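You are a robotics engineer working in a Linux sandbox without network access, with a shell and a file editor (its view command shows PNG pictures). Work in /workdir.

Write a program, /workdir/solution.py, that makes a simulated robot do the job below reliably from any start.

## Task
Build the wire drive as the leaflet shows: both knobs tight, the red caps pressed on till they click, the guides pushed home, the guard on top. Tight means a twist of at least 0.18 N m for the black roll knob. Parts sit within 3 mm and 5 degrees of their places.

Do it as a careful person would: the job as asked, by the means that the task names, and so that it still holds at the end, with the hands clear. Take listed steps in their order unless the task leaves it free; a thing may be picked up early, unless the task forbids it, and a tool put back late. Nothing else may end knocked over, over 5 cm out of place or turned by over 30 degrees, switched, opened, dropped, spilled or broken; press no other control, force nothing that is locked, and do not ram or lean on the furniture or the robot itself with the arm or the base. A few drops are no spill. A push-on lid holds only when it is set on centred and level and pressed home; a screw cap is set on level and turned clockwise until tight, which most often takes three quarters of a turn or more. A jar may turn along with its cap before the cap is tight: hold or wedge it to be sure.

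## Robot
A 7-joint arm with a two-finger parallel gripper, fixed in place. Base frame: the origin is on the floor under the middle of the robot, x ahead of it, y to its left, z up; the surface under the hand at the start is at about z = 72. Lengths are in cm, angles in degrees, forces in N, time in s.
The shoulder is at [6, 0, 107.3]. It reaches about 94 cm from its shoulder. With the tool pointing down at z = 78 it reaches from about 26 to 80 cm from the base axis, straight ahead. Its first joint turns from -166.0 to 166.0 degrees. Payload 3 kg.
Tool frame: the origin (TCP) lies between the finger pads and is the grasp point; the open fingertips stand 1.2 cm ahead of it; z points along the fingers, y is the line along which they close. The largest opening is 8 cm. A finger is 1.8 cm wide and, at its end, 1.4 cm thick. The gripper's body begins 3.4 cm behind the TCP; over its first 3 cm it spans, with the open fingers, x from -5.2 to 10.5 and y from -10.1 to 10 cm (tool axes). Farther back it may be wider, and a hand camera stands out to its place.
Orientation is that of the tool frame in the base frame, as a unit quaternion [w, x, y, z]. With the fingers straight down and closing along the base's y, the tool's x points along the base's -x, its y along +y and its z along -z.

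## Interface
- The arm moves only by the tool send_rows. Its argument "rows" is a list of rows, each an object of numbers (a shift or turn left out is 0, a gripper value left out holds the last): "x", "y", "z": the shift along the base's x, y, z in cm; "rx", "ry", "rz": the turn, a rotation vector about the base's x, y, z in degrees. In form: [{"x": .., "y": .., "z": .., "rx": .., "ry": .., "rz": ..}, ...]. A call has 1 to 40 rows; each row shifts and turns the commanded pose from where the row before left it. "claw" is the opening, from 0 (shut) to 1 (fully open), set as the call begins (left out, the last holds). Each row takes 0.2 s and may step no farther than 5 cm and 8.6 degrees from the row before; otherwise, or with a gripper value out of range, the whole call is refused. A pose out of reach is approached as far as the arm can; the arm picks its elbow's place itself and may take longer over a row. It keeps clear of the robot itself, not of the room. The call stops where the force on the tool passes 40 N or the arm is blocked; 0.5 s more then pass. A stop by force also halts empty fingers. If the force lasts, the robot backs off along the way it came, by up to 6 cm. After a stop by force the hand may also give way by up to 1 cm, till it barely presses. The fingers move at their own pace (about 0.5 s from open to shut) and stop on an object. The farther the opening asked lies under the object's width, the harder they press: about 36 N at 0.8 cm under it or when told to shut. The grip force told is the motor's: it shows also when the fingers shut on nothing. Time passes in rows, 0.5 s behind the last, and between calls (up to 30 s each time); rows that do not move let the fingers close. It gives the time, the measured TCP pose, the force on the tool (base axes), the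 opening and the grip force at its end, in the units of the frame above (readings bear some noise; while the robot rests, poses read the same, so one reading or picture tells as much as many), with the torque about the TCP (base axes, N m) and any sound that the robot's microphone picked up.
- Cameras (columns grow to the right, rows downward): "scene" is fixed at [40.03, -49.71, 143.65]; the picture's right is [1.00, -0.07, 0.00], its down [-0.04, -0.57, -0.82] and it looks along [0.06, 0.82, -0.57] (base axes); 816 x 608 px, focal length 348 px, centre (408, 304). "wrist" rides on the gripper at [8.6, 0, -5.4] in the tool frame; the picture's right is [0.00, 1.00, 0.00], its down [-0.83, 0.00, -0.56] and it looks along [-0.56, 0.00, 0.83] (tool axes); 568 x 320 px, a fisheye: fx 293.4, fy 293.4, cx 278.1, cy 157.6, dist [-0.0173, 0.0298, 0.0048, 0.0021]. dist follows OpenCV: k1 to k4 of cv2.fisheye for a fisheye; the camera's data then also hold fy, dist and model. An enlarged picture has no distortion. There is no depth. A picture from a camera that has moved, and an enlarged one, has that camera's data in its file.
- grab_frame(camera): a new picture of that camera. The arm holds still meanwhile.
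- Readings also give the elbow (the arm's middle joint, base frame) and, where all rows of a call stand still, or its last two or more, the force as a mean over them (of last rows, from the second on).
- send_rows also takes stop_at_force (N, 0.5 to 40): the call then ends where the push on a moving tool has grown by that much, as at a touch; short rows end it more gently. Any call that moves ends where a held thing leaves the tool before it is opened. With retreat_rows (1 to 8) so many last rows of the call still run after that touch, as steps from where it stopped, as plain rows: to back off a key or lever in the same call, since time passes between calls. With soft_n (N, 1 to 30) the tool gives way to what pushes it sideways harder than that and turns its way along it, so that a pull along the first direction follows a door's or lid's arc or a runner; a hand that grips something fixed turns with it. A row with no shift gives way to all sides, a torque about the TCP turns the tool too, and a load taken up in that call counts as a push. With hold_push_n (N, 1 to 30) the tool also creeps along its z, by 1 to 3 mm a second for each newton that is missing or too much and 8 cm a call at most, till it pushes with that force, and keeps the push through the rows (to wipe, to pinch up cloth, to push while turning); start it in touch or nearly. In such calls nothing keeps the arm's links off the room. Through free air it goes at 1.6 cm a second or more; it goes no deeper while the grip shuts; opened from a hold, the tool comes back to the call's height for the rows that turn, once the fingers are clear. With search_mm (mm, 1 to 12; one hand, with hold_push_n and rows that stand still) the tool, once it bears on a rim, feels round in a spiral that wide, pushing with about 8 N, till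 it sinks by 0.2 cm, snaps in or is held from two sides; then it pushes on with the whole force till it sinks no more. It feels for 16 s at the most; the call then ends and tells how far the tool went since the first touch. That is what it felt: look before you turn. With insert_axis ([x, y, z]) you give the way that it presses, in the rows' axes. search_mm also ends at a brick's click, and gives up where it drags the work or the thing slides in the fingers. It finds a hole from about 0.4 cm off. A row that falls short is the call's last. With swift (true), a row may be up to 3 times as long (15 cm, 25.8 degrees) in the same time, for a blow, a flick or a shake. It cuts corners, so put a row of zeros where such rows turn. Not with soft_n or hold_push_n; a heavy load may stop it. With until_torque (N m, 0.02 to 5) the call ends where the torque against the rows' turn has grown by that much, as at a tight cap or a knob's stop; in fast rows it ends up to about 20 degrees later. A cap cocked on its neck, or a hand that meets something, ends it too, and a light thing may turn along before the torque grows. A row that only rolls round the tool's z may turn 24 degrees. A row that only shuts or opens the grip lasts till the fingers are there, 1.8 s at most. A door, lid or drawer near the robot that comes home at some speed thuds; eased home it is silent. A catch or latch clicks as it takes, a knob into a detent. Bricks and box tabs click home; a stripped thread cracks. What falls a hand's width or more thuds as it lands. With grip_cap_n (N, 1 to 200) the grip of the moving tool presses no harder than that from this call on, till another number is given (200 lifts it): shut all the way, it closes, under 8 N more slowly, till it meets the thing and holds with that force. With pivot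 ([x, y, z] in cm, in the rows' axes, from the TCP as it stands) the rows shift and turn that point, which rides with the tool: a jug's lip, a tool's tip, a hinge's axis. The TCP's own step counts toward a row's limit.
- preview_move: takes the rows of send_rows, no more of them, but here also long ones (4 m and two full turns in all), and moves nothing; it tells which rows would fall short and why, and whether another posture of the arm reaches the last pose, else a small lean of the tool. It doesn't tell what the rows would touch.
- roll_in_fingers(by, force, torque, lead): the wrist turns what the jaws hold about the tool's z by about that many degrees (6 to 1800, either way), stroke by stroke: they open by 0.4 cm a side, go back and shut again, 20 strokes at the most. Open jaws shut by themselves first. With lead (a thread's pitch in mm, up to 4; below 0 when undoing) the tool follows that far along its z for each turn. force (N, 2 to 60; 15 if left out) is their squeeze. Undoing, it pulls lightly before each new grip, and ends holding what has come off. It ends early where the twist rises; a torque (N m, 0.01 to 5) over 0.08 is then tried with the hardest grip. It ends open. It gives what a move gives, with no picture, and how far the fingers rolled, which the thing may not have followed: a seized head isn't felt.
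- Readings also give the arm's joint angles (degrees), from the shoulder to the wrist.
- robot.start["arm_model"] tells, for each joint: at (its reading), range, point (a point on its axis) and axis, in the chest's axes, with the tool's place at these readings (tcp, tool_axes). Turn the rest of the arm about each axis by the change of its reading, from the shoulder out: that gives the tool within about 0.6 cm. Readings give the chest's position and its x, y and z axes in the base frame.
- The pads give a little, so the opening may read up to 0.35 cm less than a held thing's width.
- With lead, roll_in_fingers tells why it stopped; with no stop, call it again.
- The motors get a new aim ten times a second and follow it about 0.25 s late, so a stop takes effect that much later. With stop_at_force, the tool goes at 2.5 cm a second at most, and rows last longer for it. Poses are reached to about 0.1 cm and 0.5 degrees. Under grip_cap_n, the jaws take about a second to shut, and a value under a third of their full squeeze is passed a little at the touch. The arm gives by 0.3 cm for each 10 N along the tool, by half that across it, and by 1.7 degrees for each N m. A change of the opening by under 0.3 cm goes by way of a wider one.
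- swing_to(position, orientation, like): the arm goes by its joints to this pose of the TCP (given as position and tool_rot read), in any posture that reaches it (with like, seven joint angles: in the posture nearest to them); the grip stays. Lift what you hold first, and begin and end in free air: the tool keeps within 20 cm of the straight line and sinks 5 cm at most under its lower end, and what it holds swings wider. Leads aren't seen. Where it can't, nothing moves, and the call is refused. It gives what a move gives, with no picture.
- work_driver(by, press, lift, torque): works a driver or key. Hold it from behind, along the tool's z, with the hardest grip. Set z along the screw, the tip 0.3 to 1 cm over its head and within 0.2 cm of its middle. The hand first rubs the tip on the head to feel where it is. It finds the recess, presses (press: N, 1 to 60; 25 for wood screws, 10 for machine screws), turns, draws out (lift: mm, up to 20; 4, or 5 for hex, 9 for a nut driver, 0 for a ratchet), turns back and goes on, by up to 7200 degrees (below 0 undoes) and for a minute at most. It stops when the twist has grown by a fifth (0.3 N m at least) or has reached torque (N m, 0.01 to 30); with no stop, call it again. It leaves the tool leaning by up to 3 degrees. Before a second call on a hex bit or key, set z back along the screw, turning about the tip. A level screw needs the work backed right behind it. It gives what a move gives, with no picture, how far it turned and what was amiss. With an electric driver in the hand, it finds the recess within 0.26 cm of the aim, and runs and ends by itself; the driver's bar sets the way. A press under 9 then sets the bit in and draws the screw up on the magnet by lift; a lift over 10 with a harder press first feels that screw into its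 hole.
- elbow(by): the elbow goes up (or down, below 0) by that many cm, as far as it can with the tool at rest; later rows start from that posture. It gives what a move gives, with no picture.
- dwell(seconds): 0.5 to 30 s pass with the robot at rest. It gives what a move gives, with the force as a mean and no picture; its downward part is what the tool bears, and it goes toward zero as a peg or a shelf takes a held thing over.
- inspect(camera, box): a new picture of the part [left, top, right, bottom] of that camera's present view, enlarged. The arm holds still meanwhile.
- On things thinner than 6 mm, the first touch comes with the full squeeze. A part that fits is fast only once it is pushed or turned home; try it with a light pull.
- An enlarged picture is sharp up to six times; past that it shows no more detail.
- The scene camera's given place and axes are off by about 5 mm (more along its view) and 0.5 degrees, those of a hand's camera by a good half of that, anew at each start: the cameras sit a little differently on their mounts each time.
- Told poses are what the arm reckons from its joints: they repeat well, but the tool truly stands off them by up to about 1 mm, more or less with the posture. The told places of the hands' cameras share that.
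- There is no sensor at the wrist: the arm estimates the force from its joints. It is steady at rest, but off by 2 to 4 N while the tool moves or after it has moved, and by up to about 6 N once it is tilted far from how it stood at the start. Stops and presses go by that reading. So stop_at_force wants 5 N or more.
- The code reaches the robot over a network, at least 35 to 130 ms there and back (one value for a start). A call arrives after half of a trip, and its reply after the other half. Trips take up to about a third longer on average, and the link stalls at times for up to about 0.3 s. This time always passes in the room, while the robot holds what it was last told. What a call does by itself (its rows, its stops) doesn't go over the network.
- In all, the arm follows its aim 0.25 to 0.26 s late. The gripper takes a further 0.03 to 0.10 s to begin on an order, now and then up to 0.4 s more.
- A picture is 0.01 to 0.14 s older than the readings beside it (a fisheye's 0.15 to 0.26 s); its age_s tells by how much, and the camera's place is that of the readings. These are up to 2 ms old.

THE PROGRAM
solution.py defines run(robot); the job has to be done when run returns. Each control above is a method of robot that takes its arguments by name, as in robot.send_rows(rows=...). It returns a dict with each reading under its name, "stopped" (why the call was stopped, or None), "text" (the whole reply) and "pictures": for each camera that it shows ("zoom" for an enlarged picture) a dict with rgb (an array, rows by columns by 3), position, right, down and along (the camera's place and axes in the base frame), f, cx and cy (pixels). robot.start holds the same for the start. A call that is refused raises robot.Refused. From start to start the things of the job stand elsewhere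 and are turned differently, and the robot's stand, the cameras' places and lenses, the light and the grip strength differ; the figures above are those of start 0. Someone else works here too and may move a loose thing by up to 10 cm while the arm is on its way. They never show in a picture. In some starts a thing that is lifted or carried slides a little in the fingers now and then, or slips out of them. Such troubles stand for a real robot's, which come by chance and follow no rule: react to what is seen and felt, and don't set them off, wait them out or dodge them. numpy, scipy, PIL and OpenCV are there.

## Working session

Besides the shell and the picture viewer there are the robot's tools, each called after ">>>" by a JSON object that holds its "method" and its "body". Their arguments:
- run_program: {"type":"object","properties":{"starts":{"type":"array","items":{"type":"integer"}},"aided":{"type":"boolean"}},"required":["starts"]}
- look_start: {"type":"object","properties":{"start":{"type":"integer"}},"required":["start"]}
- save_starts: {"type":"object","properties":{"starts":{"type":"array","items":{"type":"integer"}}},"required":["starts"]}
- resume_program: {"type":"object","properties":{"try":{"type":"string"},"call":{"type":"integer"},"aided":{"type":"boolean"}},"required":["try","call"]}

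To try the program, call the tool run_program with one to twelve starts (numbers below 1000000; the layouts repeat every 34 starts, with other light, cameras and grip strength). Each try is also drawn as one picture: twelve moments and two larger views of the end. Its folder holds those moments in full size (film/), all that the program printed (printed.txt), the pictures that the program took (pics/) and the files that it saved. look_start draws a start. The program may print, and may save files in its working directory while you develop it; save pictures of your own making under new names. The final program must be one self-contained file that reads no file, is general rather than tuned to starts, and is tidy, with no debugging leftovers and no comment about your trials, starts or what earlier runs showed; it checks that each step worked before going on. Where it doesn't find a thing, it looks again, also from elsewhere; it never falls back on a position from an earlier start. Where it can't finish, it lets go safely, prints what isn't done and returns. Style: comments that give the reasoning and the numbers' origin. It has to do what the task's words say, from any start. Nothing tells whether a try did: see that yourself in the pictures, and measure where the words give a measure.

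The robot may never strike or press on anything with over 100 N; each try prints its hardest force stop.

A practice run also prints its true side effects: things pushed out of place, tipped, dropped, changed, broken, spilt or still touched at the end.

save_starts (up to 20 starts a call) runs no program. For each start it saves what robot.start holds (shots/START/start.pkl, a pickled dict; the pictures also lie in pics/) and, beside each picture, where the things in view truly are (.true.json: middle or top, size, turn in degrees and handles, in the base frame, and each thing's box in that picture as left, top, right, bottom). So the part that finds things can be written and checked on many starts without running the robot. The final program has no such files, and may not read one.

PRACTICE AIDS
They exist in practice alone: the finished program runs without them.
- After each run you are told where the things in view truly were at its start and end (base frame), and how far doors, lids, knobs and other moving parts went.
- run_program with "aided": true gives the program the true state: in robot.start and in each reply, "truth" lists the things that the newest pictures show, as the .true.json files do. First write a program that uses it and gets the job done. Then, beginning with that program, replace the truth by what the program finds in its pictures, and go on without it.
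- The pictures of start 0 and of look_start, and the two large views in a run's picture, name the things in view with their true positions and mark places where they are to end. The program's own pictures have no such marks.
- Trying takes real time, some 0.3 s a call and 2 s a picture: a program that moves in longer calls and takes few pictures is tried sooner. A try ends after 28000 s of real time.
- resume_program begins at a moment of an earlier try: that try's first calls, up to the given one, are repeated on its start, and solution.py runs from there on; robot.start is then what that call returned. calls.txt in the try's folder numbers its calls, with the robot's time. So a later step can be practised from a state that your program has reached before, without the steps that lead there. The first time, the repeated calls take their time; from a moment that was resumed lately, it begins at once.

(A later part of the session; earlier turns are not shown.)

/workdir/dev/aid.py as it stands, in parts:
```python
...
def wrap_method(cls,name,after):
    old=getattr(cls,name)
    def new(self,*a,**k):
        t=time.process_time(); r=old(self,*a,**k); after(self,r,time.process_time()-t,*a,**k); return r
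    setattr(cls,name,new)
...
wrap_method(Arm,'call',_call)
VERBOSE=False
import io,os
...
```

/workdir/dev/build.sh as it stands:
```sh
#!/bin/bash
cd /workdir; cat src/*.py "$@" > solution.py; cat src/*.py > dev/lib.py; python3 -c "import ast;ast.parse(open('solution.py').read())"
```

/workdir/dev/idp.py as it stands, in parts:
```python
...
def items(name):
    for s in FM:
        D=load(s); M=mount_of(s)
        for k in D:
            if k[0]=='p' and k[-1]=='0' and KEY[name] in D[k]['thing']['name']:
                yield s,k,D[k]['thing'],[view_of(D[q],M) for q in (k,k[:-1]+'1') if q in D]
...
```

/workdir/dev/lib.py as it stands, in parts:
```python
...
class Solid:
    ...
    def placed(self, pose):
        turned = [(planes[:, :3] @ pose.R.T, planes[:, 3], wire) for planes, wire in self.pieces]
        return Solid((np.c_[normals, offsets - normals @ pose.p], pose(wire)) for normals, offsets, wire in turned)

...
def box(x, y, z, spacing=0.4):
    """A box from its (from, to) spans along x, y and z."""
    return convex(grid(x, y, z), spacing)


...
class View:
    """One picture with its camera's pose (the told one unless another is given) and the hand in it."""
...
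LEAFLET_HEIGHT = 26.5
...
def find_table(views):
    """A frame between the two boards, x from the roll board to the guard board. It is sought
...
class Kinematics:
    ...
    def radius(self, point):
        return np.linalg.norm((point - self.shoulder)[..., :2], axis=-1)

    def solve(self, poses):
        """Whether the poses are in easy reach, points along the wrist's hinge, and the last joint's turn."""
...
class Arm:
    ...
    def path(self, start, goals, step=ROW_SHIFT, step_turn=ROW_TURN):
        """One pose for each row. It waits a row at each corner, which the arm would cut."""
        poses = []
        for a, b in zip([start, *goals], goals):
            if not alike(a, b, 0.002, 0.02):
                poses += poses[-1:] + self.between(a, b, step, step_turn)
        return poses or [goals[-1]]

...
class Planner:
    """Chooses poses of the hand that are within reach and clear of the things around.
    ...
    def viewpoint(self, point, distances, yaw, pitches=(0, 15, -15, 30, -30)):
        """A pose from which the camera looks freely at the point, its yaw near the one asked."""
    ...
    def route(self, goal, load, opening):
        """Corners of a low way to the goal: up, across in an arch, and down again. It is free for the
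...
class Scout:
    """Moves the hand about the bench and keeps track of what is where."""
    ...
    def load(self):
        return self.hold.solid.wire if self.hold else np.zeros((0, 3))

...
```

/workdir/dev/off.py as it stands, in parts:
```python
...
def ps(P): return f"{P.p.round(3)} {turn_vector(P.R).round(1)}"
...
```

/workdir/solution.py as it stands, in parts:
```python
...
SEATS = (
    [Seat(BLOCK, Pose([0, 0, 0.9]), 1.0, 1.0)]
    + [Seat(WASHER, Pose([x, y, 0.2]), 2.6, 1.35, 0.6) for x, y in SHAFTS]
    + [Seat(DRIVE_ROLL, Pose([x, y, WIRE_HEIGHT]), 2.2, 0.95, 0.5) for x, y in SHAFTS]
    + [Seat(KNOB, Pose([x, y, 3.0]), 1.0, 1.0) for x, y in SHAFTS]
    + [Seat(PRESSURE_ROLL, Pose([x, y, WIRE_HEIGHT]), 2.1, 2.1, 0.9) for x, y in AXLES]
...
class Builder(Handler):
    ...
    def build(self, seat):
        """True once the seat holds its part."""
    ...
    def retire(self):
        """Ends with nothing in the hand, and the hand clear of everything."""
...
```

```bash
cd /workdir; sed -n '/^class Planner/,/def route/p' src/55_plan.py; sed -n '/def build/,$p' src/80_assemble.py; python3 - <<'E'
import pickle
for i in (25,):
    s=pickle.load(open(f'shots/{i}/start.pkl','rb'))
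    print({k:v for k,v in s.items() if k not in('pictures','text','truth')})
E
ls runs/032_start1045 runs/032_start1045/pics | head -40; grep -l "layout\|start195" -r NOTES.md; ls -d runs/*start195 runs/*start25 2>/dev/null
```

```text
class Planner:
    """Chooses poses of the hand that are within reach and clear of the things around.
    Its methods rate whole arrays of poses; an infinite cost rules a pose out."""

    def __init__(self, arm, obstacles, clutter=np.zeros((0, 3)), shunned=()):
        self.arm, self.obstacles, self.relief = arm, obstacles + TABLE_TOP, Relief(obstacles, clutter)
        self.shunned = shunned      # poses of the hand that have proved to be of no use

    def effort(self, poses, *shifts):
        """A small cost for leaning and for turning the wrist towards its limits. The arm has to
        reach each pose with its wrist clear, and also the pose moved by each of the shifts."""
        ok, wrist, roll = self.arm.joints.solve(poses)
        for shift in shifts:
            ok &= self.arm.joints.solve(poses.shifted(shift))[0]
        lean, cant = angle_between(poses.axis, -EZ), abs(poses.R[:, 2, 1])
        ok &= (lean < MOST_LEAN) & (cant < 0.4)
        room = np.zeros(len(ok))
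        if ok.any():
            room[ok] = np.min([self.obstacles.distance(points[ok]) for points in wrist], 0) - Kinematics.WRIST
        costs = lean_cost(lean) + 8 * cant + abs(roll) / 450 + np.maximum(0, abs(roll) - 130) / 10
        return np.where(room > 0.8, costs + np.maximum(0, 2.8 - room), np.inf)

    def crowding(self, poses, costs, opening, lifts=np.zeros(1)):
        """Adds a cost for coming near things, with a column for each of the lifts."""
        costs, fit = np.add.outer(costs, 0 * lifts), np.isfinite(costs)
        room = np.vstack([self.relief.headroom(poses[fit](finger_skin(opening)), 0.1, 0.2, 0.3, 0.6),
                          self.relief.headroom(poses[fit](PALM_SKIN), 0.3, 0.6, 1.2)])
        needs = np.array([0.08, 0.08, 0.08, 0.08, 0.2, 0.3, 0.8])[:, None, None]
        prices = np.array([np.inf, 2.0, 1.0, 0.3, np.inf, 0.8, 0.3])[:, None, None]
        costs[fit] += np.where(room[..., None] + lifts < needs, prices, 0).sum(0)
        return costs

    def hidden(self, points, poses):
        """The share of the points that the camera would not see from each pose."""
        points = points[self.relief.headroom(points[:, None], 0.1)[0] > 0]
        sights = poses(self.arm.lens.eye)[:, None, None] - points[:, None]
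        rays = points[:, None] + np.linspace(0.02, 1, 40)[:, None] * sights
        return (self.relief.headroom(rays, 0.1)[0] < 0).sum(1) / max(1, len(points))

    def viewpoint(self, point, distances, yaw, pitches=(0, 15, -15, 30, -30)):
        """A pose from which the camera looks freely at the point, its yaw near the one asked."""
        distance, pitch, aside = grid(distances, pitches, np.arange(-180, 180, 30)).T
        R = tool_axes(yaw + aside, pitch)
        poses = Pose(point - (R @ self.arm.lens.camera(np.outer(distance, EZ))[..., None])[..., 0], R)
        costs = self.effort(poses) - lean_cost(abs(pitch))
        costs += (distance - distances[0]) / 4 + abs(pitch - pitches[0]) / 15 + abs(aside) / 90
        costs += 12 * self.hidden(point + np.vstack([ring(r, 0.8, 8)[:, :3] for r in (1.0, 2.5)]), poses)
        hand = poses(np.vstack([PALM_SKIN, finger_skin(FULL_OPENING)]))
        costs[(self.relief.headroom(hand, 1.2)[0] < 1.5) | (hand[..., 2].min(1) < TABLE + 8)] = np.inf
        return Plan(costs.min(), poses[costs.argmin()])

    def route(self, goal, load, opening):
    def build(self, seat):
        """True once the seat holds its part."""
        for _ in range(ATTEMPTS):
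            try:
                self.attempt(seat)
                self.setbacks = 0
            except self.mishaps as reason:
                print(f"{seat.kind.name}: {reason}; trying again")
                self.setbacks += 1
                if self.hold:
                    self.hold.setbacks += 1
            if seat in self.bench.done:
                return True
        return False

    def retire(self):
        """Ends with nothing in the hand, and the hand clear of everything."""
        try:
            self.recover()
            if self.hold:
                self.let_go()
                self.recover()
            self.go(self.arm.aim.shifted(EZ * np.clip(PLATE_TOP + 20 - self.arm.aim.p[2], 0, 12)))
        except self.mishaps as reason:
            print(f"could not get clear: {reason}")
{'stopped': None, 't': 0.0, 'position': [-11.32, 45.21, 107.53], 'tool_rot': [0.0, 0.0, 1.0, 0.0], 'wrist_force': [0.0, 0.0, 0.0], 'moment': [0.0, 0.0, 0.0], 'opening': 7.99, 'finger_force': 0.2, 'joint angles': [75.8, -13.2, 33.5, 130.2, 8.2, 61.1, 104.6], 'elbow': [1.5, 0.61, 139.59], 'chest position': [0.01, -0.0, 107.3], 'chest axes': [[1.0, -0.0002, 0.0], [0.0002, 1.0, 0.0], [0.0, 0.0, 1.0]], 'arm_model': {'at': [75.8, -13.19, 33.47, 130.22, 8.24, 61.1, 104.56], 'range': [[-164.0, 164.0], [-99.0, 99.0], [-164.0, 164.0], [6.0, 174.0], [-164.0, 164.0], [-33.0, 179.0], [-209.0, 119.0]], 'point': [[6.0, 0.0, 0.0], [6.0, 0.0, 0.0], [4.23, -6.99, 30.77], [1.46, 0.62, 32.34], [-9.12, 36.68, 20.93], [-9.12, 36.68, 20.93], [-11.33, 45.2, 10.23]], 'axis': [[0.0, 0.0, 1.0], [-0.9695, 0.2453, 0.0], [-0.056, -0.2213, 0.9736], [-0.9404, -0.3159, -0.1259], [-0.22, 0.8474, -0.4833], [-0.9679, -0.2514, -0.0004], [0.0004, 0.0001, -1.0]], 'slides': [False, False, False, False, False, False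, False], 'tcp': [-11.33, 45.2, 0.23], 'tool_axes': [[-1.0, 0.0, -0.0004], [0.0, 1.0, 0.0001], [0.0004, 0.0001, -1.0]]}}
runs/032_start1045:
calls.txt
film
film.png
pics
printed.txt
solution.py

runs/032_start1045/pics:
000_scene.json
000_scene.png
000_wrist.json
000_wrist.png
001_scene.json
001_scene.png
002_wrist.json
002_wrist.png
003_zoom.json
003_zoom.png
006_scene.json
006_scene.png
007_wrist.json
007_wrist.png
009_zoom.json
009_zoom.png
013_scene.json
013_scene.png
014_wrist.json
014_wrist.png
017_scene.json
017_scene.png
018_wrist.json
018_wrist.png
020_zoom.json
020_zoom.png
023_scene.json
023_scene.png
024_wrist.json
024_wrist.png
026_zoom.json
NOTES.md
runs/026_start195
```

```bash
cd /workdir; dev/build.sh dev/aid.py; wc -l solution.py; cat dev/lg.sh
```

```text
2455 solution.py
#!/bin/bash
# lg.sh run start from-pattern nlines [width]  (plain moves are left out unless ALL=1)
f=/workdir/runs/$1_start$2/printed.txt
awk -v p="$3" 'index($0,p){f=1} f' $f | sed -e 's/  */ /g' -e "s/'//g" -e 's/\[ /[/g' -e 's/ \]/]/g' -e 's/stops so far: [0-9]*, the hardest at [0-9]* N,* *//' -e 's/np.float64//g' -e 's/: the force on the tool changed.*//' -e 's/ M \[[^]]*\]//' -e 's/send_rows //' | grep -v '| \[\]$' | grep -v "trying again" | head -$4 | cut -c1-${5:-200}
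```

```bash
cd /workdir; sed -i 's/^VERBOSE=False/VERBOSE=True/' solution.py; cat >> solution.py <<'E'
wrap_method(Arm,'call',lambda a,r,dt,control,aim=None,**k:log('    J',r['joint angles'],'aim',aim and ps(aim),'pose',ps(a.pose),r['text'][-300:].replace('\n',' ')))
NSEATS=1
_run=lambda robot:(lambda b:[b.build(SEATS[0]),b.retire()])(Builder(robot))
E
```

```text
(no output)
```

>>> {"method": "run_program", "body": {"starts": [1045]}}

```text
start 1045: the program ran to its end; ended at 20 s after 26 calls; force stops 0; side effects: none; picture: runs/033_start1045/film.png
truly, at the start (base frame, cm): wire drive housing middle [19.0, 58.5, 78.1], turned 0.0 degrees; brass thrust washer middle [-7.7, 45.5, 74.2], turned 0.0 degrees; blue drive roll middle [-10.6, 39.2, 72.6], turned 49.0 degrees; black pressure roll middle [34.1, 72.2, 72.6], turned -7.0 degrees; brass thrust washer middle [0.7, 45.5, 74.2], turned 0.0 degrees; blue drive roll middle [5.8, 56.7, 73.5], turned -1.0 degrees; black pressure roll middle [32.3, 53.5, 73.5], turned 97.0 degrees; white inlet guide middle [-7.3, 65.6, 73.9], turned 90.0 degrees; brass outlet guide middle [41.4, 51.6, 73.9], turned -90.0 degrees; brass guide block middle [13.4, 42.8, 73.9], turned -9.0 degrees; amber guard middle [41.5, 62.5, 75.2], turned 0.0 degrees; black roll knob middle [6.1, 41.3, 73.4], turned 97.0 degrees; red axle cap middle [17.4, 37.5, 72.7], turned 61.0 degrees; black roll knob middle [7.5, 65.5, 73.4], turned 23.0 degrees; red axle cap middle [32.6, 39.1, 72.7], turned -123.0 degrees; roll board middle [-3.5, 55.5, 73.3], turned 0.0 degrees
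truly, at the end (base frame, cm): wire drive housing middle [19.0, 58.5, 78.1], turned 0.0 degrees; brass thrust washer middle [-7.7, 45.5, 74.2], turned 0.0 degrees; blue drive roll middle [-10.6, 39.2, 72.6], turned 49.0 degrees; black pressure roll middle [34.1, 72.2, 72.6], turned -7.0 degrees; brass thrust washer middle [0.7, 45.5, 74.2], turned 0.0 degrees; blue drive roll middle [5.8, 56.7, 73.5], turned -1.0 degrees; black pressure roll middle [32.3, 53.5, 73.5], turned 97.0 degrees; white inlet guide middle [-7.3, 65.6, 73.9], turned 90.0 degrees; brass outlet guide middle [41.4, 51.6, 73.9], turned -90.0 degrees; brass guide block middle [13.4, 42.8, 73.9], turned -9.0 degrees; amber guard middle [41.5, 62.5, 75.2], turned 0.0 degrees; black roll knob middle [6.1, 41.3, 73.4], turned 97.0 degrees; red axle cap middle [17.4, 37.5, 72.7], turned 61.0 degrees; black roll knob middle [7.5, 65.5, 73.4], turned 23.0 degrees; red axle cap middle [32.6, 39.1, 72.7], turned -123.0 degrees; roll board middle [-3.5, 55.5, 73.3], turned 0.0 degrees
                                                                                                                                                                                                                                                                                                                                                                                                                                                                                                                                                                                                                                                                                                                                                                                                                                                                                                                                                                                                                                                                                                                                                                                                                                                                                                                                                                                       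                                                                                                                                                                                                                                                                                                                                                                                                                                                                                                                                                                                                                                                                                                                                                                                                                                                                                                                                                                                                                
END 0 done; [(0, 'the hand did not get there'), (0, 'the hand did not get there'), (0, 'the hand did not get there'), (0, 'the hand did not get there'), (0, 'the hand did not get there')]
```

```bash
cd /workdir; head -60 runs/033_start1045/printed.txt | cut -c1-520
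```

```text
[   0.0] === 0 brass guide block 
[   0.0] calib 0.95 [ 8.64   0.037 -5.468]
[   3.5]    send_rows n=13 {'claw': 1.0} -> [-10.11  38.78 107.23] err [-7.139 -5.609  4.558] F [-0.7  1.3  0.1] M [-0.35, -0.06, -0.11] op 7.99 | ["out of reach, approached as far as the arm can: row 5 (row 5: the arm would meet the robot's body; short by 1."]
[   3.5]     J [20.4, -76.4, 62.2, 134.2, 63.9, 105.1, 30.8] aim [ -2.971  44.389 102.672] [ 116.4 -116.4   20.5] pose [-10.11  38.78 107.23] [  45.2 -167.7    3. ] -3.5, 118.51] out of reach, approached as far as the arm can: row 5 (row 5: the arm would meet the robot's body; short by 1.3 cm and 8.0 degrees) joints allow a turn about the tool's z of: [90.0, 0.0] chest position: [0.0, 0.02, 107.29] chest axes: [[1.0, 0.0, 0.0], [0.0, 1.0, 0.0], [0.0, 0.0, 1.0]]
[   3.5] SETBACK the hand did not get there
brass guide block: the hand did not get there; trying again
[   3.5] === 0 brass guide block 
[   4.3]    send_rows n=1 {'stop_at_force': 20} -> [-10.12  38.77 107.24] err [-0.01 -0.01  0.01] F [-0.6  1.3  0.3] M [-0.34, -0.04, -0.07] op 7.99 | None
[   4.3]     J [20.4, -76.4, 62.2, 134.2, 63.9, 105.1, 30.9] aim [-10.11  38.78 107.23] [  45.2 -167.7    3. ] pose [-10.12  38.77 107.24] [  45.1 -167.7    3. ] : [-0.34, -0.04, -0.07] opening: 7.99 finger_force: 0.0 joint angles: [20.4, -76.4, 62.2, 134.2, 63.9, 105.1, 30.9] elbow: [-24.51, -3.6, 118.51] joints allow a turn about the tool's z of: [90.0, 0.0] chest position: [0.0, 0.02, 107.29] chest axes: [[1.0, 0.0, 0.0], [0.0, 1.0, 0.0], [0.0, 0.0, 1.0]]
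[   8.9]    send_rows n=14 {'claw': 1.0} -> [ -0.62  45.33 102.76] err [0.037 0.078 0.088] F [0.  1.3 0.2] M [-0.12, 0.21, -0.07] op 7.99 | None
[   8.9]     J [0.1, -78.0, 74.8, 120.5, 52.2, 102.4, -76.4] aim [ -0.657  45.252 102.672] [153.6 -71.6  27.1] pose [ -0.62  45.33 102.76] [153.1 -71.4  26.9]  [-0.12, 0.21, -0.07] opening: 7.99 finger_force: 0.0 joint angles: [0.1, -78.0, 74.8, 120.5, 52.2, 102.4, -76.4] elbow: [-24.51, 7.89, 116.0] joints allow a turn about the tool's z of: [200.0, -10.0] chest position: [0.0, 0.02, 107.29] chest axes: [[1.0, 0.0, 0.0], [0.0, 1.0, 0.0], [0.0, 0.0, 1.0]]
[   9.7]    send_rows n=5 {'claw': 1.0} -> [ -0.63  48.16 102.63] err [  0.027 -14.092  -0.042] F [ 0.7  0.7 -1.3] M [-0.24, 0.16, -0.11] op 7.99 | ["out of reach, approached as far as the arm can: row 1 (row 1: the arm would meet the robot's body; short by 1."]
[   9.7]     J [-4.1, -76.4, 76.8, 115.3, 52.6, 101.9, -74.7] aim [ -0.657  62.252 102.672] [153.6 -71.6  27.1] pose [ -0.63  48.16 102.63] [153.2 -71.8  27. ] 10.2, 116.6] out of reach, approached as far as the arm can: row 1 (row 1: the arm would meet the robot's body; short by 1.5 cm and 0.0 degrees) joints allow a turn about the tool's z of: [100.0, 0.0] chest position: [0.0, 0.02, 107.29] chest axes: [[1.0, 0.0, 0.0], [0.0, 1.0, 0.0], [0.0, 0.0, 1.0]]
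[   9.7] SETBACK the hand did not get there
brass guide block: the hand did not get there; trying again
[   9.7] === 0 brass guide block 
[  10.5]    send_rows n=1 {'stop_at_force': 20} -> [ -0.65  48.14 102.64] err [-0.02 -0.02  0.01] F [ 0.4  0.3 -0.8] M [-0.08, 0.24, -0.08] op 7.99 | None
[  10.5]     J [-4.0, -76.4, 76.8, 115.4, 52.7, 101.8, -74.7] aim [ -0.63  48.16 102.63] [153.2 -71.8  27. ] pose [ -0.65  48.14 102.64] [153.3 -71.8  27. ] [-0.08, 0.24, -0.08] opening: 7.99 finger_force: 0.0 joint angles: [-4.0, -76.4, 76.8, 115.4, 52.7, 101.8, -74.7] elbow: [-23.59, 10.11, 116.52] joints allow a turn about the tool's z of: [100.0, 0.0] chest position: [0.0, 0.02, 107.29] chest axes: [[1.0, 0.0, 0.0], [0.0, 1.0, 0.0], [0.0, 0.0, 1.0]]
[  12.4]    send_rows n=11 {'claw': 1.0} -> [ -1.15  47.81 102.66] err [ 4.149  2.595 -0.012] F [ 1.   1.3 -0.6] M [-0.17, 0.2, -0.11] op 7.99 | ["out of reach, approached as far as the arm can: row 2 (row 2: the arm would meet the robot's body; short by 0."]
[  12.4]     J [-7.8, -85.3, 72.7, 113.3, 58.8, 111.9, -70.8] aim [ -5.299  45.215 102.672] [  68.2 -146.3   12. ] pose [ -1.15  47.81 102.66] [146.5 -82.   26.3] 11.99, 112.32] out of reach, approached as far as the arm can: row 2 (row 2: the arm would meet the robot's body; short by 0.5 cm and 7.0 degrees) joints allow a turn about the tool's z of: [0.0, 0.0] chest position: [0.0, 0.02, 107.29] chest axes: [[1.0, 0.0, 0.0], [0.0, 1.0, 0.0], [0.0, 0.0, 1.0]]
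[  12.4] SETBACK the hand did not get there
brass guide block: the hand did not get there; trying again
[  12.4] === 0 brass guide block 
[  13.2]    send_rows n=1 {'stop_at_force': 20} -> [ -1.16  47.81 102.66] err [-0.01  0.    0.  ] F [ 1.1  1.3 -0.6] M [-0.12, 0.25, -0.13] op 7.99 | None
[  13.2]     J [-7.8, -85.3, 72.7, 113.3, 58.8, 111.8, -70.8] aim [ -1.15  47.81 102.66] [146.5 -82.   26.3] pose [ -1.16  47.81 102.66] [146.5 -81.9  26.3] : [-0.12, 0.25, -0.13] opening: 7.99 finger_force: 0.1 joint angles: [-7.8, -85.3, 72.7, 113.3, 58.8, 111.8, -70.8] elbow: [-23.91, 11.99, 112.32] joints allow a turn about the tool's z of: [0.0, 0.0] chest position: [0.0, 0.02, 107.29] chest axes: [[1.0, 0.0, 0.0], [0.0, 1.0, 0.0], [0.0, 0.0, 1.0]]
[  15.3]    send_rows n=5 {'claw': 1.0} -> [ -2.88  44.36 102.67] err [ 0.091 -0.029 -0.002] F [0.4 0.5 0.4] M [-0.16, 0.11, -0.16] op 7.99 | None
[  15.3]     J [-5.3, -83.0, 71.4, 118.2, 61.5, 118.3, -40.8] aim [ -2.971  44.389 102.672] [ 116.4 -116.4   20.5] pose [ -2.88  44.36 102.67] [ 116.3 -116.8   20.3]  [-0.16, 0.11, -0.16] opening: 7.99 finger_force: 0.0 joint angles: [-5.3, -83.0, 71.4, 118.2, 61.5, 118.3, -40.8] elbow: [-24.2, 10.6, 113.79] joints allow a turn about the tool's z of: [90.0, -30.0] chest position: [0.0, 0.02, 107.29] chest axes: [[1.0, 0.0, 0.0], [0.0, 1.0, 0.0], [0.0, 0.0, 1.0]]
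[  16.2]    send_rows n=5 {'claw': 1.0} -> [ -2.93  45.39 102.7 ] err [  0.041 -15.999   0.028] F [0.2 0.1 0.1] M [0.02, 0.09, -0.02] op 7.99 | ["out of reach, approached as far as the arm can: row 1 (row 1: the arm would meet the robot's body; short by 3."]
[  16.2]     J [-6.6, -82.3, 72.0, 116.3, 61.8, 118.1, -40.2] aim [ -2.971  61.389 102.672] [ 116.4 -116.4   20.5] pose [ -2.93  45.39 102.7 ] [ 116.4 -116.7   20.4] 1.4, 114.1] out of reach, approached as far as the arm can: row 1 (row 1: the arm would meet the robot's body; short by 3.2 cm and 0.0 degrees) joints allow a turn about the tool's z of: [30.0, -10.0] chest position: [0.0, 0.02, 107.29] chest axes: [[1.0, 0.0, 0.0], [0.0, 1.0, 0.0], [0.0, 0.0, 1.0]]
[  16.2] SETBACK the hand did not get there
brass guide block: the hand did not get there; trying again
[  16.2] === 0 brass guide block 
[  16.9]    send_rows n=1 {'stop_at_force': 20} -> [ -2.93  45.39 102.7 ] err [0. 0. 0.] F [0.3 0.3 0.2] M [-0.03, 0.12, -0.09] op 7.99 | None
[  16.9]     J [-6.6, -82.3, 72.0, 116.3, 61.8, 118.0, -40.2] aim [ -2.93  45.39 102.7 ] [ 116.4 -116.7   20.4] pose [ -2.93  45.39 102.7 ] [ 116.4 -116.7   20.4] : [-0.03, 0.12, -0.09] opening: 7.99 finger_force: 0.0 joint angles: [-6.6, -82.3, 72.0, 116.3, 61.8, 118.0, -40.2] elbow: [-23.9, 11.4, 114.1] joints allow a turn about the tool's z of: [30.0, -10.0] chest position: [0.0, 0.02, 107.29] chest axes: [[1.0, 0.0, 0.0], [0.0, 1.0, 0.0], [0.0, 0.0, 1.0]]
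[  19.3]    send_rows n=6 {'claw': 1.0} -> [ -0.69  45.29 102.66] err [-0.033  0.038 -0.012] F [-0.7  0.9 -0.6] M [-0.02, -0.1, -0.04] op 7.99 | None
[  19.3]     J [-1.0, -82.1, 73.5, 120.4, 55.0, 105.2, -78.3] aim [ -0.657  45.252 102.672] [153.6 -71.6  27.1] pose [ -0.69  45.29 102.66] [153.4 -71.5  26.5] -0.02, -0.1, -0.04] opening: 7.99 finger_force: 0.1 joint angles: [-1.0, -82.1, 73.5, 120.4, 55.0, 105.2, -78.3] elbow: [-24.81, 8.41, 113.98] joints allow a turn about the tool's z of: [200.0, -30.0] chest position: [0.0, 0.02, 107.29] chest axes: [[1.0, 0.0, 0.0], [0.0, 1.0, 0.0], [0.0, 0.0, 1.0]]
[  20.2]    send_rows n=5 {'claw': 1.0} -> [ -0.71  48.55 102.59] err [ -0.053 -13.702  -0.082] F [-0.4  0.8  0.1] M [-0.13, 0.13, -0.29] op 7.99 | ["out of reach, approached as far as the arm can: row 1 (row 1: the arm would meet the robot's body; short by 0."]
[  20.2]     J [-6.1, -81.7, 74.8, 114.1, 56.4, 105.7, -77.0] aim [ -0.657  62.252 102.672] [153.6 -71.6  27.1] pose [ -0.71  48.55 102.59] [153.6 -71.5  26.8] 11.24, 114.0] out of reach, approached as far as the arm can: row 1 (row 1: the arm would meet the robot's body; short by 0.9 cm and 0.0 degrees) joints allow a turn about the tool's z of: [50.0, 0.0] chest position: [0.0, 0.02, 107.29] chest axes: [[1.0, 0.0, 0.0], [0.0, 1.0, 0.0], [0.0, 0.0, 1.0]]
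[  20.2] SETBACK the hand did not get there
brass guide block: the hand did not get there; trying again
[  20.2] CRASH Traceback (most recent call last):
  File "solution.py", line 2441, in run
    else: _run(robot)
          ~~~~^^^^^^^
  File "solution.py", line 2458, in <lambda>
    _run=lambda robot:(lambda b:[b.build(SEATS[0]),b.retire()])(Builder(robot))
                      ~~~~~~~~~~~~~~~~~~~~~~~~~~~~~~~~~~~~~~~~~^^^^^^^^^^^^^^^^
  File "solution.py", line 2458, in <lambda>
    _run=lambda robot:(lambda b:[b.build(SEATS[0]),b.retire()])(Builder(robot))
                                 ~~~~~~~^^^^^^^^^^
  File "solution.py", line 2295, in build
    self.attempt(seat)
    ~~~~~~~~~~~~^^^^^^
  File "solution.py", line 2421, in _attempt
    if sum(n==len(b.bench.done) for n,_ in SETBACKS)>=MAXSET: raise KeyError("too many setbacks")
                                                              ^^^^^^^^^^^^^^^^^^^^^^^^^^^^^^^^^^^
KeyError: 'too many setbacks'
```

```bash
cd /workdir; export OMP_NUM_THREADS=1 OPENBLAS_NUM_THREADS=1; grep -n "LEAFLET_HEIGHT\s*=\|ATTEMPTS\s*=" src/*.py; sed -n '/def recover/,/def build/p' src/80_assemble.py src/70_build.py | head -120; python3 - <<'E'
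import pickle
for i in range(34):
    s=pickle.load(open(f'shots/{i}/start.pkl','rb'))
    print(i,s['position'],s['tool_rot'],s['joint angles'],s['elbow'])
E
head -20 runs/026_start195/printed.txt | cut -c1-260
```

```text
src/30_models.py:81:LEAFLET_HEIGHT = 26.5
src/80_assemble.py:7:ATTEMPTS = 20
    def recover(self):
        """Gets the hand up and out after a setback, and lets go of a part that it no longer holds properly."""
        arm = self.arm
        if self.hold and arm.opening > 0.2:
            arm.move(arm.aim.shifted(self.way_out), step=0.5, stop_at_force=15)
        self.way_out = np.zeros(3)
        arm.move(arm.aim.shifted(EZ * np.clip(PLATE_TOP + 11 - arm.aim.p[2], 0, 8)), step=1.5, stop_at_force=20)
        if self.slipped:
            self.let_go()

    def attempt(self, seat):
        """Takes a part if the hand is empty, and fits it, or puts it down to be taken in a better way."""
        if self.setbacks:
            self.recover()
        if self.bench.housing is None:
            self.survey()
        self.unwind()
        if self.bumped:
            self.bumped = False
            self.find_housing()
        if self.placed:
            self.face(self.planner(), (self.bench.housing * seat.pose).p, [17, 21, 26])
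        else:
            if self.hold and self.hold.setbacks > 2:
                self.let_go()
            if not self.hold:
                self.take(*self.choose(seat))
            planner = self.planner()
            plan = planner.seating(self.hold, seat, self.bench.housing)
            if not plan or self.hold.setbacks > 1:
                return self.put_down(planner, seat)
            self.install(planner, seat, plan)
        return self.secure(seat)

    def build(self, seat):
0 [21.26, 49.89, 108.61] [0.0, -0.001, 1.0, 0.0] [72.1, -5.0, 0.9, 122.2, 0.1, 62.8, 72.8] [7.59, 5.2, 139.52]
1 [11.29, 53.96, 109.18] [-0.001, -0.001, 1.0, 0.001] [83.1, -1.9, 1.3, 117.7, 0.1, 64.1, 84.3] [6.71, 7.2, 139.2]
2 [31.71, 37.55, 100.71] [0.0, 0.0, 1.0, 0.0] [55.1, -11.0, 0.5, 141.2, 0.1, 49.8, 55.5] [7.11, 1.7, 139.9]
3 [38.85, 29.0, 107.99] [0.0, 0.0, 1.0, 0.0] [41.1, -19.2, 0.3, 137.9, 0.1, 61.4, 41.3] [4.0, -1.7, 139.89]
4 [11.3, 40.47, 103.75] [0.0, 0.0, 1.0, 0.0] [76.7, -22.1, 5.7, 146.9, 2.6, 55.1, 80.4] [4.2, -4.01, 139.72]
5 [27.46, 33.42, 98.93] [0.0, 0.0, 1.0, 0.0] [56.3, -19.5, 1.1, 152.6, 0.5, 46.9, 56.9] [4.29, -2.2, 139.8]
6 [11.33, 43.39, 104.43] [0.002, -0.003, 1.0, 0.0] [75.9, -17.3, 6.9, 141.4, 2.2, 55.8, 80.9] [4.6, -1.3, 139.91]
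7 [18.4, -40.32, 98.65] [0.001, 0.0, 1.0, 0.001] [-70.8, -14.7, -2.1, 148.5, -0.6, 46.3, -72.4] [5.69, -0.1, 139.99]
8 [8.47, 41.45, 99.31] [0.0, 0.0, 1.0, 0.001] [71.9, -17.2, 14.8, 149.2, 5.9, 47.5, 82.2] [3.51, -1.0, 139.81]
9 [40.23, 23.16, 104.97] [0.0, -0.001, 1.0, 0.0] [33.8, -22.0, 0.3, 145.0, 0.1, 57.0, 33.9] [2.5, -2.32, 139.7]
10 [-0.82, 51.41, 107.77] [0.0, 0.0, 1.0, 0.0] [19.1, -20.0, 72.9, 122.8, 21.2, 64.9, 81.7] [-4.7, 4.69, 137.81]
11 [-12.7, 46.63, 101.18] [0.0, 0.0, 1.0, 0.001] [72.7, -4.6, 38.8, 132.1, 3.7, 51.5, 109.2] [2.2, 5.19, 139.31]
12 [28.52, 47.28, 105.48] [0.0, -0.001, 1.0, -0.001] [63.9, -3.0, 0.6, 124.6, 0.0, 58.5, 64.4] [8.79, 5.9, 139.31]
13 [39.3, -16.48, 105.18] [-0.001, 0.0, 1.0, 0.0] [-24.3, -30.1, -1.9, 151.4, -1.2, 58.9, -25.4] [-2.09, 3.3, 138.8]
14 [39.9, 39.26, 102.92] [0.0, 0.002, 1.0, 0.0] [48.6, -2.2, 0.6, 127.7, 0.1, 54.5, 49.3] [10.61, 5.29, 139.21]
15 [37.31, 33.53, 108.01] [0.0, 0.0, 1.0, 0.0] [46.9, -15.6, 0.1, 134.4, 0.0, 61.2, 47.0] [5.59, -0.4, 140.0]
16 [4.69, 44.2, 102.19] [0.0, 0.0, 1.0, 0.0] [61.1, -16.7, 29.9, 142.2, 10.4, 52.9, 83.7] [1.29, -0.01, 139.61]
17 [41.63, 9.22, 105.04] [0.0, 0.0, 1.0, 0.0] [13.8, -30.8, 0.6, 152.1, 0.4, 58.7, 14.2] [-2.88, -2.1, 138.7]
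18 [47.65, 9.18, 100.22] [0.0, 0.001, 1.0, 0.0] [11.9, -15.6, 0.5, 146.7, 0.1, 48.8, 12.5] [5.51, -0.01, 140.02]
19 [32.22, 36.22, 108.48] [0.0, 0.0, 1.0, -0.001] [66.7, -18.2, -11.7, 135.8, -4.2, 62.3, 57.5] [6.7, -2.71, 139.79]
20 [8.38, 53.53, 99.38] [0.0, 0.001, 1.0, 0.0] [87.7, 3.2, -0.2, 126.7, 0.0, 50.0, 87.5] [6.39, 9.99, 138.38]
21 [39.08, -12.22, 100.77] [0.0, -0.001, 1.0, 0.0] [-19.1, -30.3, -1.2, 158.5, -0.8, 51.8, -19.7] [-2.4, 2.69, 138.8]
22 [38.76, 29.2, 99.27] [0.0, 0.0, 1.0, 0.0] [40.9, -12.4, 0.8, 145.1, 0.2, 47.3, 41.5] [6.9, 0.9, 139.9]
23 [-3.37, 38.52, 102.65] [0.0, 0.001, 1.0, 0.0] [71.7, -27.1, 31.3, 149.4, 16.7, 55.4, 90.6] [-0.58, -6.31, 138.6]
24 [-14.73, 48.84, 102.51] [0.0, 0.0, 1.0, 0.0] [111.3, 0.0, 1.7, 125.7, 0.0, 54.3, 113.0] [2.8, 7.59, 138.88]
25 [-11.32, 45.21, 107.53] [0.0, 0.0, 1.0, 0.0] [75.8, -13.2, 33.5, 130.2, 8.2, 61.1, 104.6] [1.5, 0.61, 139.59]
26 [45.66, 23.25, 99.96] [0.0, 0.0, 1.0, 0.0] [30.3, -9.5, 0.1, 140.9, 0.0, 48.7, 30.4] [8.49, 1.52, 139.79]
27 [17.63, 40.76, 100.32] [0.0, 0.0, 1.0, 0.0] [72.7, -16.1, 1.4, 147.0, 0.5, 49.0, 73.7] [5.59, -0.71, 139.9]
28 [-14.18, 45.16, 107.02] [0.0, 0.0, 1.0, 0.0] [85.6, -10.0, 27.4, 128.8, 5.2, 60.2, 110.0] [2.3, 1.99, 139.69]
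29 [-7.98, 42.01, 106.88] [0.0, 0.0, 1.0, 0.0] [79.0, -20.2, 27.7, 138.1, 10.7, 60.4, 99.9] [1.5, -3.3, 139.48]
30 [40.8, 33.51, 105.88] [0.0, 0.0, 1.0, 0.0] [43.8, -10.2, 0.1, 132.1, 0.0, 58.1, 43.9] [7.81, 1.8, 139.92]
31 [1.9, 39.81, 109.05] [0.0, 0.0, 1.0, 0.0] [62.3, -31.3, 30.1, 142.4, 16.5, 66.2, 81.9] [-2.42, -7.21, 137.98]
32 [34.63, 14.59, 106.63] [0.0, 0.0, 1.0, 0.0] [25.8, -41.8, 1.2, 157.2, 0.9, 64.5, 26.3] [-7.49, -6.29, 136.39]
33 [36.63, 28.58, 106.58] [0.0, -0.003, 1.0, 0.0] [42.2, -22.0, 0.7, 142.6, 0.3, 59.4, 42.5] [2.8, -2.7, 139.71]
[   0.0] calib 0.92 [ 8.176 -0.111 -5.214]
[   0.0] === 0 brass guide block 
[  13.5]   shape ROLL_BOARD a=0.75 [-3.469 55.41  73.2  ] [ 0.  -0.  -0.2] 0.3 s
[  13.5]   shape GUARD_BOARD a=0.66 [41.466 55.359 73.199] [-0.   0.   0.1] 0.3 s
[  13.5]   shape LEAFLET a=0.22 [25.    64.83  71.974] [-0.2 -0.6 18.1] 0.4 s
[  13.5]   shape HOUSING a=0.78 [19.047 55.609 77.985] [-0.2  0.   0.1] 5.9 s
[  13.5] SETBACK the boards, the leaflet and the housing were not all found
brass guide block: the boards, the leaflet and the housing were not all found; trying again
[  13.5] === 0 brass guide block 
[  36.1]   shape ROLL_BOARD a=0.74 [-3.526 55.446 73.199] [ 0.  -0.  -0.2] 0.3 s
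[  36.1]   shape GUARD_BOARD a=0.66 [41.534 55.656 73.2  ] [ 0.  -0.   0.3] 0.3 s
[  36.1]   shape LEAFLET a=0.17 [19.74  68.476 72.043] [ 0.1  0.3 20.9] 0.3 s
[  36.1]   shape HOUSING a=0.77 [19.099 55.644 78.026] [-0.1 -0.1  0.1] 5.8 s
[  36.1] SETBACK the boards, the leaflet and the housing were not all found
brass guide block: the boards, the leaflet and the housing were not all found; trying again
[  36.1] === 0 brass guide block 
[  58.5]   shape ROLL_BOARD a=0.70 [-3.573 55.714 73.198] [0.  0.  0.3] 0.3 s
[  58.5]   shape GUARD_BOARD a=0.66 [41.586 55.455 73.198] [-0.  0. -0.] 0.3 s
[  58.5]   shape LEAFLET a=0.78 [29.483 78.902 72.041] [ 0.6 -0.1  4.2] 0.3 s
[  58.5]   shape HOUSING a=0.82 [19.034 55.727 78.035] [-0.1  0.  -0.1] 5.9 s
```

```bash
cd /workdir; export OMP_NUM_THREADS=1 OPENBLAS_NUM_THREADS=1; cat dev/off.py | head -60; ls runs/033_start1045; cat runs/033_start1045/calls.txt | head -8
```

```text
import sys,pickle,time,glob,re; sys.path.insert(0,'/workdir/dev')
import lib
from lib import *
np.set_printoptions(suppress=True,precision=3,linewidth=170)
class FakeRobot:
    class Refused(Exception): pass
def ck(run,name):
    f=f'/workdir/runs/{run}/ck_{name}.pkl'
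    if '*' in f: f=sorted(glob.glob(f),key=lambda s:int(re.findall(r'_(\d+)h?\.pkl',s)[0]))[0]
    class U(pickle.Unpickler):
        def persistent_load(s,i): return SEATS[i[1]] if i[0]=='s' else FakeRobot if i[0]=='r' else getattr(lib,i[1])
    b=U(open(f,'rb')).load()
    if not hasattr(b.bench,'bin'): b.bench.bin=Solid()
    if not hasattr(b,'shunned'): b.shunned=[]
    return b
_V={}
def view(run,n):
    if run not in _V: _V.clear(); _V[run]=pickle.load(open(f'/workdir/runs/{run}/views.pkl','rb'))
    d=_V[run][n]; R=d['cam'][1]
    v=View(dict(rgb=cv2.imdecode(d['jpg'],1),f=d['f'],cx=d['c'][0],cy=d['c'][1],right=R[:,0],down=R[:,1],along=R[:,2],position=d['cam'][0])); v.tool=Pose(*d['tool'])
    v.opening=d['opening']; v.note=d['note']; v.t=d['t']; v.hand=(fingers(v.opening)+Solid(PALM.pieces[:1])).placed(v.tool); return v
def pp(parts): return [(p.kind.name.split()[0][:3]+p.kind.name.split()[-1],round(float(p.score),2),p.pose.p.round(2).tolist(),round(angle_between(p.pose.axis,EZ))) for p in parts]
def ps(P): return f"{P.p.round(3)} {turn_vector(P.R).round(1)}"
def draw(v,items=(),scale=1,gamma=.75):
    im=(255*(v.rgb/255.)**gamma).astype(np.uint8).copy()
    if scale!=1: im=cv2.resize(im,None,fx=scale,fy=scale,interpolation=cv2.INTER_CUBIC)
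    for shape,pose in items:
        for u in v.pixels(pose(shape.visible_edges(v,pose,Solid())[:,:3])): cv2.circle(im,tuple((((u+.5)*scale-.5)*16).astype(int).tolist()),12,(0,255,255),-1,cv2.LINE_AA,4)
    return im
def show(ims,cols=3,size=500,name='g'):
    ims=[cv2.resize(i if i.ndim==3 else np.repeat(np.uint8(255*np.clip(i,0,1))[...,None],3,2),(size,size),interpolation=cv2.INTER_AREA) for i in ims]
    ims+=[0*ims[0]]*(-len(ims)%cols)
    cv2.imwrite(f'/workdir/v/{name}.jpg',np.vstack([np.hstack(ims[i:i+cols]) for i in range(0,len(ims),cols)])[...,::-1])
def relief_image(b,pl,centre,half=25,marks=()):
    g=grid(np.arange(half,-half,-.1),np.arange(half,-half,-.1)); pts=np.c_[g+centre[:2],0*g[:,0]]
    h=-pl.relief.headroom(pts[:,None],0.1)[0].reshape(20*half,-1)-TABLE
    im=cv2.applyColorMap(np.uint8(np.clip(h/12,0,1)**.6*255),cv2.COLORMAP_TURBO)[...,::-1].copy()
    for p in marks:
        for q in np.atleast_2d(p): cv2.circle(im,(int((centre[1]+half-q[1])*10),int((centre[0]+half-q[0])*10)),1,(255,255,255),-1)
    return im
calls.txt
ck_0_0.pkl
ck_0_10.pkl
ck_0_12.pkl
ck_0_16.pkl
ck_0_4.pkl
film
film.png
joints.npy
m000.jpg
m001.jpg
m002.jpg
m003.jpg
pics
printed.txt
solution.py
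views.pkl
1 0.1 s grab_frame
2 0.1 s grab_frame
3 0.6 s inspect
4 3.5 s send_rows
5 4.3 s send_rows
6 4.3 s grab_frame
7 4.4 s grab_frame
8 8.9 s send_rows
```

>>> {"method": "save_starts", "body": {"starts": [1045,1079,195]}}

```text
shots/1045: start.pkl, pics/000_scene.true.json, pics/000_wrist.true.json
shots/1079: start.pkl, pics/000_scene.true.json, pics/000_wrist.true.json
shots/195: start.pkl, pics/000_scene.true.json, pics/000_wrist.true.json
```

```bash
cd /workdir; export OMP_NUM_THREADS=1 OPENBLAS_NUM_THREADS=1; cat > /tmp/t1.py <<'E'
import sys; sys.path.insert(0,'/workdir/dev')
from off import *
class R: pass
for n in (1045,1079,195,25):
    r=R(); r.start=pickle.load(open(f'shots/{n}/start.pkl','rb'))
    s=Scout(r); arm=s.arm
    t=find_table([View(r.start['pictures'][k]) for k in ('scene','wrist')])
    pl=Planner(arm, box((-45, 45), (-20, 45), (0, LEAFLET_HEIGHT), 5).placed(t))
    spots = t([(-22, -7, 0), (-22, 10, 0), (0, 10, 0), (0, -7, 0), (23, -7, 0), (23, 10, 0)])
    print(n,ps(t),r.start['joint angles'],ps(arm.aim))
    place=pl.viewpoint(spots[0],[37,40,44],t.yaw+90,pitches=(20,10,0,-10))
    cs=pl.route(place.tool,np.zeros((0,3)),8)
    for c in cs: print('  corner',ps(c))
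    if n==1045:
      for p in arm.path(arm.aim,cs): print('     ',ps(p),arm.joints.solve(p)[0],arm.joints.solve(p)[2].round(),arm.joints.radius(p.p).round(1))
E
python3 /tmp/t1.py
```

```text
1045 [19. 55. 72.] [0. 0. 0.] [55.1, -45.2, 53.1, 138.4, 35.8, 75.9, 88.3] [-13.67  36.05 109.52] [  0. 180.   0.]
  corner [-13.67  36.05 109.52] [  0. 180.   0.]
  corner [ -2.958  44.288 102.803] [ 116.4 -116.4   20.5]
  corner [ -2.958  44.288 102.803] [ 116.4 -116.4   20.5]
      [-12.777  36.736 108.96 ] [  11.7 -178.     0.2] False 153.0 41.2
      [-11.885  37.423 108.401] [  23.1 -175.2    0.7] True 143.0 41.5
      [-10.992  38.109 107.841] [  34.2 -171.7    1.5] True 132.0 41.7
      [-10.099  38.796 107.281] [  44.9 -167.6    2.6] True 122.0 42.0
      [ -9.207  39.482 106.721] [  55.3 -162.9    4. ] True 112.0 42.3
      [ -8.314  40.169 106.162] [  65.3 -157.7    5.7] True 102.0 42.6
      [ -7.422  40.855 105.602] [  74.9 -151.9    7.7] True 93.0 43.0
      [ -6.529  41.542 105.042] [  84.1 -145.6    9.8] True 84.0 43.4
      [ -5.636  42.228 104.482] [  92.8 -138.9   12.2] True 76.0 43.8
      [ -4.744  42.915 103.923] [ 101.1 -131.8   14.8] True 68.0 44.2
      [ -3.851  43.601 103.363] [ 109.  -124.3   17.6] True 61.0 44.7
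      [ -2.958  44.288 102.803] [ 116.4 -116.4   20.5] True 54.0 45.2
1079 [18. 56. 72.] [0. 0. 0.] [72.8, -16.2, 1.5, 147.8, 0.5, 48.4, 73.8] [17.44 40.5  99.93] [   0.2 -180.    -0. ]
  corner [ 17.44  40.5  100.9 ] [   0.2 -180.    -0. ]
  corner [ -4.041  45.515 102.739] [ 116.4 -116.4   20.5]
  corner [ -4.041  45.515 102.739] [ 116.4 -116.4   20.5]
195 [19. 55. 72.] [0. 0. 0.] [26.3, -36.4, 0.3, 155.0, 0.3, 61.3, 26.4] [ 36.74  15.43 105.79] [  0.  180.    0.2]
  corner [ 36.74  15.43 105.79] [  0.  180.    0.2]
  corner [ -2.96   44.526 102.739] [ 116.4 -116.4   20.5]
  corner [ -2.96   44.526 102.739] [ 116.4 -116.4   20.5]
25 [19. 56. 72.] [0. 0. 0.] [75.8, -13.2, 33.5, 130.2, 8.2, 61.1, 104.6] [-11.32  45.21 107.53] [  0. 180.   0.]
  corner [-11.32  45.21 107.53] [  0. 180.   0.]
  corner [ -2.896  45.428 102.775] [ 116.4 -116.4   20.5]
  corner [ -2.896  45.428 102.775] [ 116.4 -116.4   20.5]
```

>>> {"method": "save_starts", "body": {"starts": [2000,2001,2002,2003,2004,2005,2006,2007,2008,2009,2010,2011,2012,2013,2014,2015,2016,2017,2018,2019]}}

```text
shots/2000: start.pkl, pics/000_scene.true.json, pics/000_wrist.true.json
shots/2001: start.pkl, pics/000_scene.true.json, pics/000_wrist.true.json
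shots/2002: start.pkl, pics/000_scene.true.json, pics/000_wrist.true.json
shots/2003: start.pkl, pics/000_scene.true.json, pics/000_wrist.true.json
shots/2004: start.pkl, pics/000_scene.true.json, pics/000_wrist.true.json
shots/2005: start.pkl, pics/000_scene.true.json, pics/000_wrist.true.json
shots/2006: start.pkl, pics/000_scene.true.json, pics/000_wrist.true.json
shots/2007: start.pkl, pics/000_scene.true.json, pics/000_wrist.true.json
shots/2008: start.pkl, pics/000_scene.true.json, pics/000_wrist.true.json
shots/2009: start.pkl, pics/000_scene.true.json, pics/000_wrist.true.json
shots/2010: start.pkl, pics/000_scene.true.json, pics/000_wrist.true.json
shots/2011: start.pkl, pics/000_scene.true.json, pics/000_wrist.true.json
shots/2012: start.pkl, pics/000_scene.true.json, pics/000_wrist.true.json
shots/2013: start.pkl, pics/000_scene.true.json, pics/000_wrist.true.json
shots/2014: start.pkl, pics/000_scene.true.json, pics/000_wrist.true.json
shots/2015: start.pkl, pics/000_scene.true.json, pics/000_wrist.true.json
shots/2016: start.pkl, pics/000_scene.true.json, pics/000_wrist.true.json
shots/2017: start.pkl, pics/000_scene.true.json, pics/000_wrist.true.json
shots/2018: start.pkl, pics/000_scene.true.json, pics/000_wrist.true.json
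shots/2019: start.pkl, pics/000_scene.true.json, pics/000_wrist.true.json
```

>>> {"method": "save_starts", "body": {"starts": [2020,2021,2022,2023,2024,2025,2026,2027,2028,2029,2030,2031,2032,2033,2034,2035,2036,2037,2038,2039]}}

```text
shots/2020: start.pkl, pics/000_scene.true.json, pics/000_wrist.true.json
shots/2021: start.pkl, pics/000_scene.true.json, pics/000_wrist.true.json
shots/2022: start.pkl, pics/000_scene.true.json, pics/000_wrist.true.json
shots/2023: start.pkl, pics/000_scene.true.json, pics/000_wrist.true.json
shots/2024: start.pkl, pics/000_scene.true.json, pics/000_wrist.true.json
shots/2025: start.pkl, pics/000_scene.true.json, pics/000_wrist.true.json
shots/2026: start.pkl, pics/000_scene.true.json, pics/000_wrist.true.json
shots/2027: start.pkl, pics/000_scene.true.json, pics/000_wrist.true.json
shots/2028: start.pkl, pics/000_scene.true.json, pics/000_wrist.true.json
shots/2029: start.pkl, pics/000_scene.true.json, pics/000_wrist.true.json
shots/2030: start.pkl, pics/000_scene.true.json, pics/000_wrist.true.json
shots/2031: start.pkl, pics/000_scene.true.json, pics/000_wrist.true.json
shots/2032: start.pkl, pics/000_scene.true.json, pics/000_wrist.true.json
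shots/2033: start.pkl, pics/000_scene.true.json, pics/000_wrist.true.json
shots/2034: start.pkl, pics/000_scene.true.json, pics/000_wrist.true.json
shots/2035: start.pkl, pics/000_scene.true.json, pics/000_wrist.true.json
shots/2036: start.pkl, pics/000_scene.true.json, pics/000_wrist.true.json
shots/2037: start.pkl, pics/000_scene.true.json, pics/000_wrist.true.json
shots/2038: start.pkl, pics/000_scene.true.json, pics/000_wrist.true.json
shots/2039: start.pkl, pics/000_scene.true.json, pics/000_wrist.true.json
```

>>> {"method": "save_starts", "body": {"starts": [2040,2041,2042,2043,2044,2045,2046,2047,2048,2049,2050,2051,2052,2053,2054,2055,2056,2057,2058,2059]}}

```text
shots/2040: start.pkl, pics/000_scene.true.json, pics/000_wrist.true.json
shots/2041: start.pkl, pics/000_scene.true.json, pics/000_wrist.true.json
shots/2042: start.pkl, pics/000_scene.true.json, pics/000_wrist.true.json
shots/2043: start.pkl, pics/000_scene.true.json, pics/000_wrist.true.json
shots/2044: start.pkl, pics/000_scene.true.json, pics/000_wrist.true.json
shots/2045: start.pkl, pics/000_scene.true.json, pics/000_wrist.true.json
shots/2046: start.pkl, pics/000_scene.true.json, pics/000_wrist.true.json
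shots/2047: start.pkl, pics/000_scene.true.json, pics/000_wrist.true.json
shots/2048: start.pkl, pics/000_scene.true.json, pics/000_wrist.true.json
shots/2049: start.pkl, pics/000_scene.true.json, pics/000_wrist.true.json
shots/2050: start.pkl, pics/000_scene.true.json, pics/000_wrist.true.json
shots/2051: start.pkl, pics/000_scene.true.json, pics/000_wrist.true.json
shots/2052: start.pkl, pics/000_scene.true.json, pics/000_wrist.true.json
shots/2053: start.pkl, pics/000_scene.true.json, pics/000_wrist.true.json
shots/2054: start.pkl, pics/000_scene.true.json, pics/000_wrist.true.json
shots/2055: start.pkl, pics/000_scene.true.json, pics/000_wrist.true.json
shots/2056: start.pkl, pics/000_scene.true.json, pics/000_wrist.true.json
shots/2057: start.pkl, pics/000_scene.true.json, pics/000_wrist.true.json
shots/2058: start.pkl, pics/000_scene.true.json, pics/000_wrist.true.json
shots/2059: start.pkl, pics/000_scene.true.json, pics/000_wrist.true.json
```

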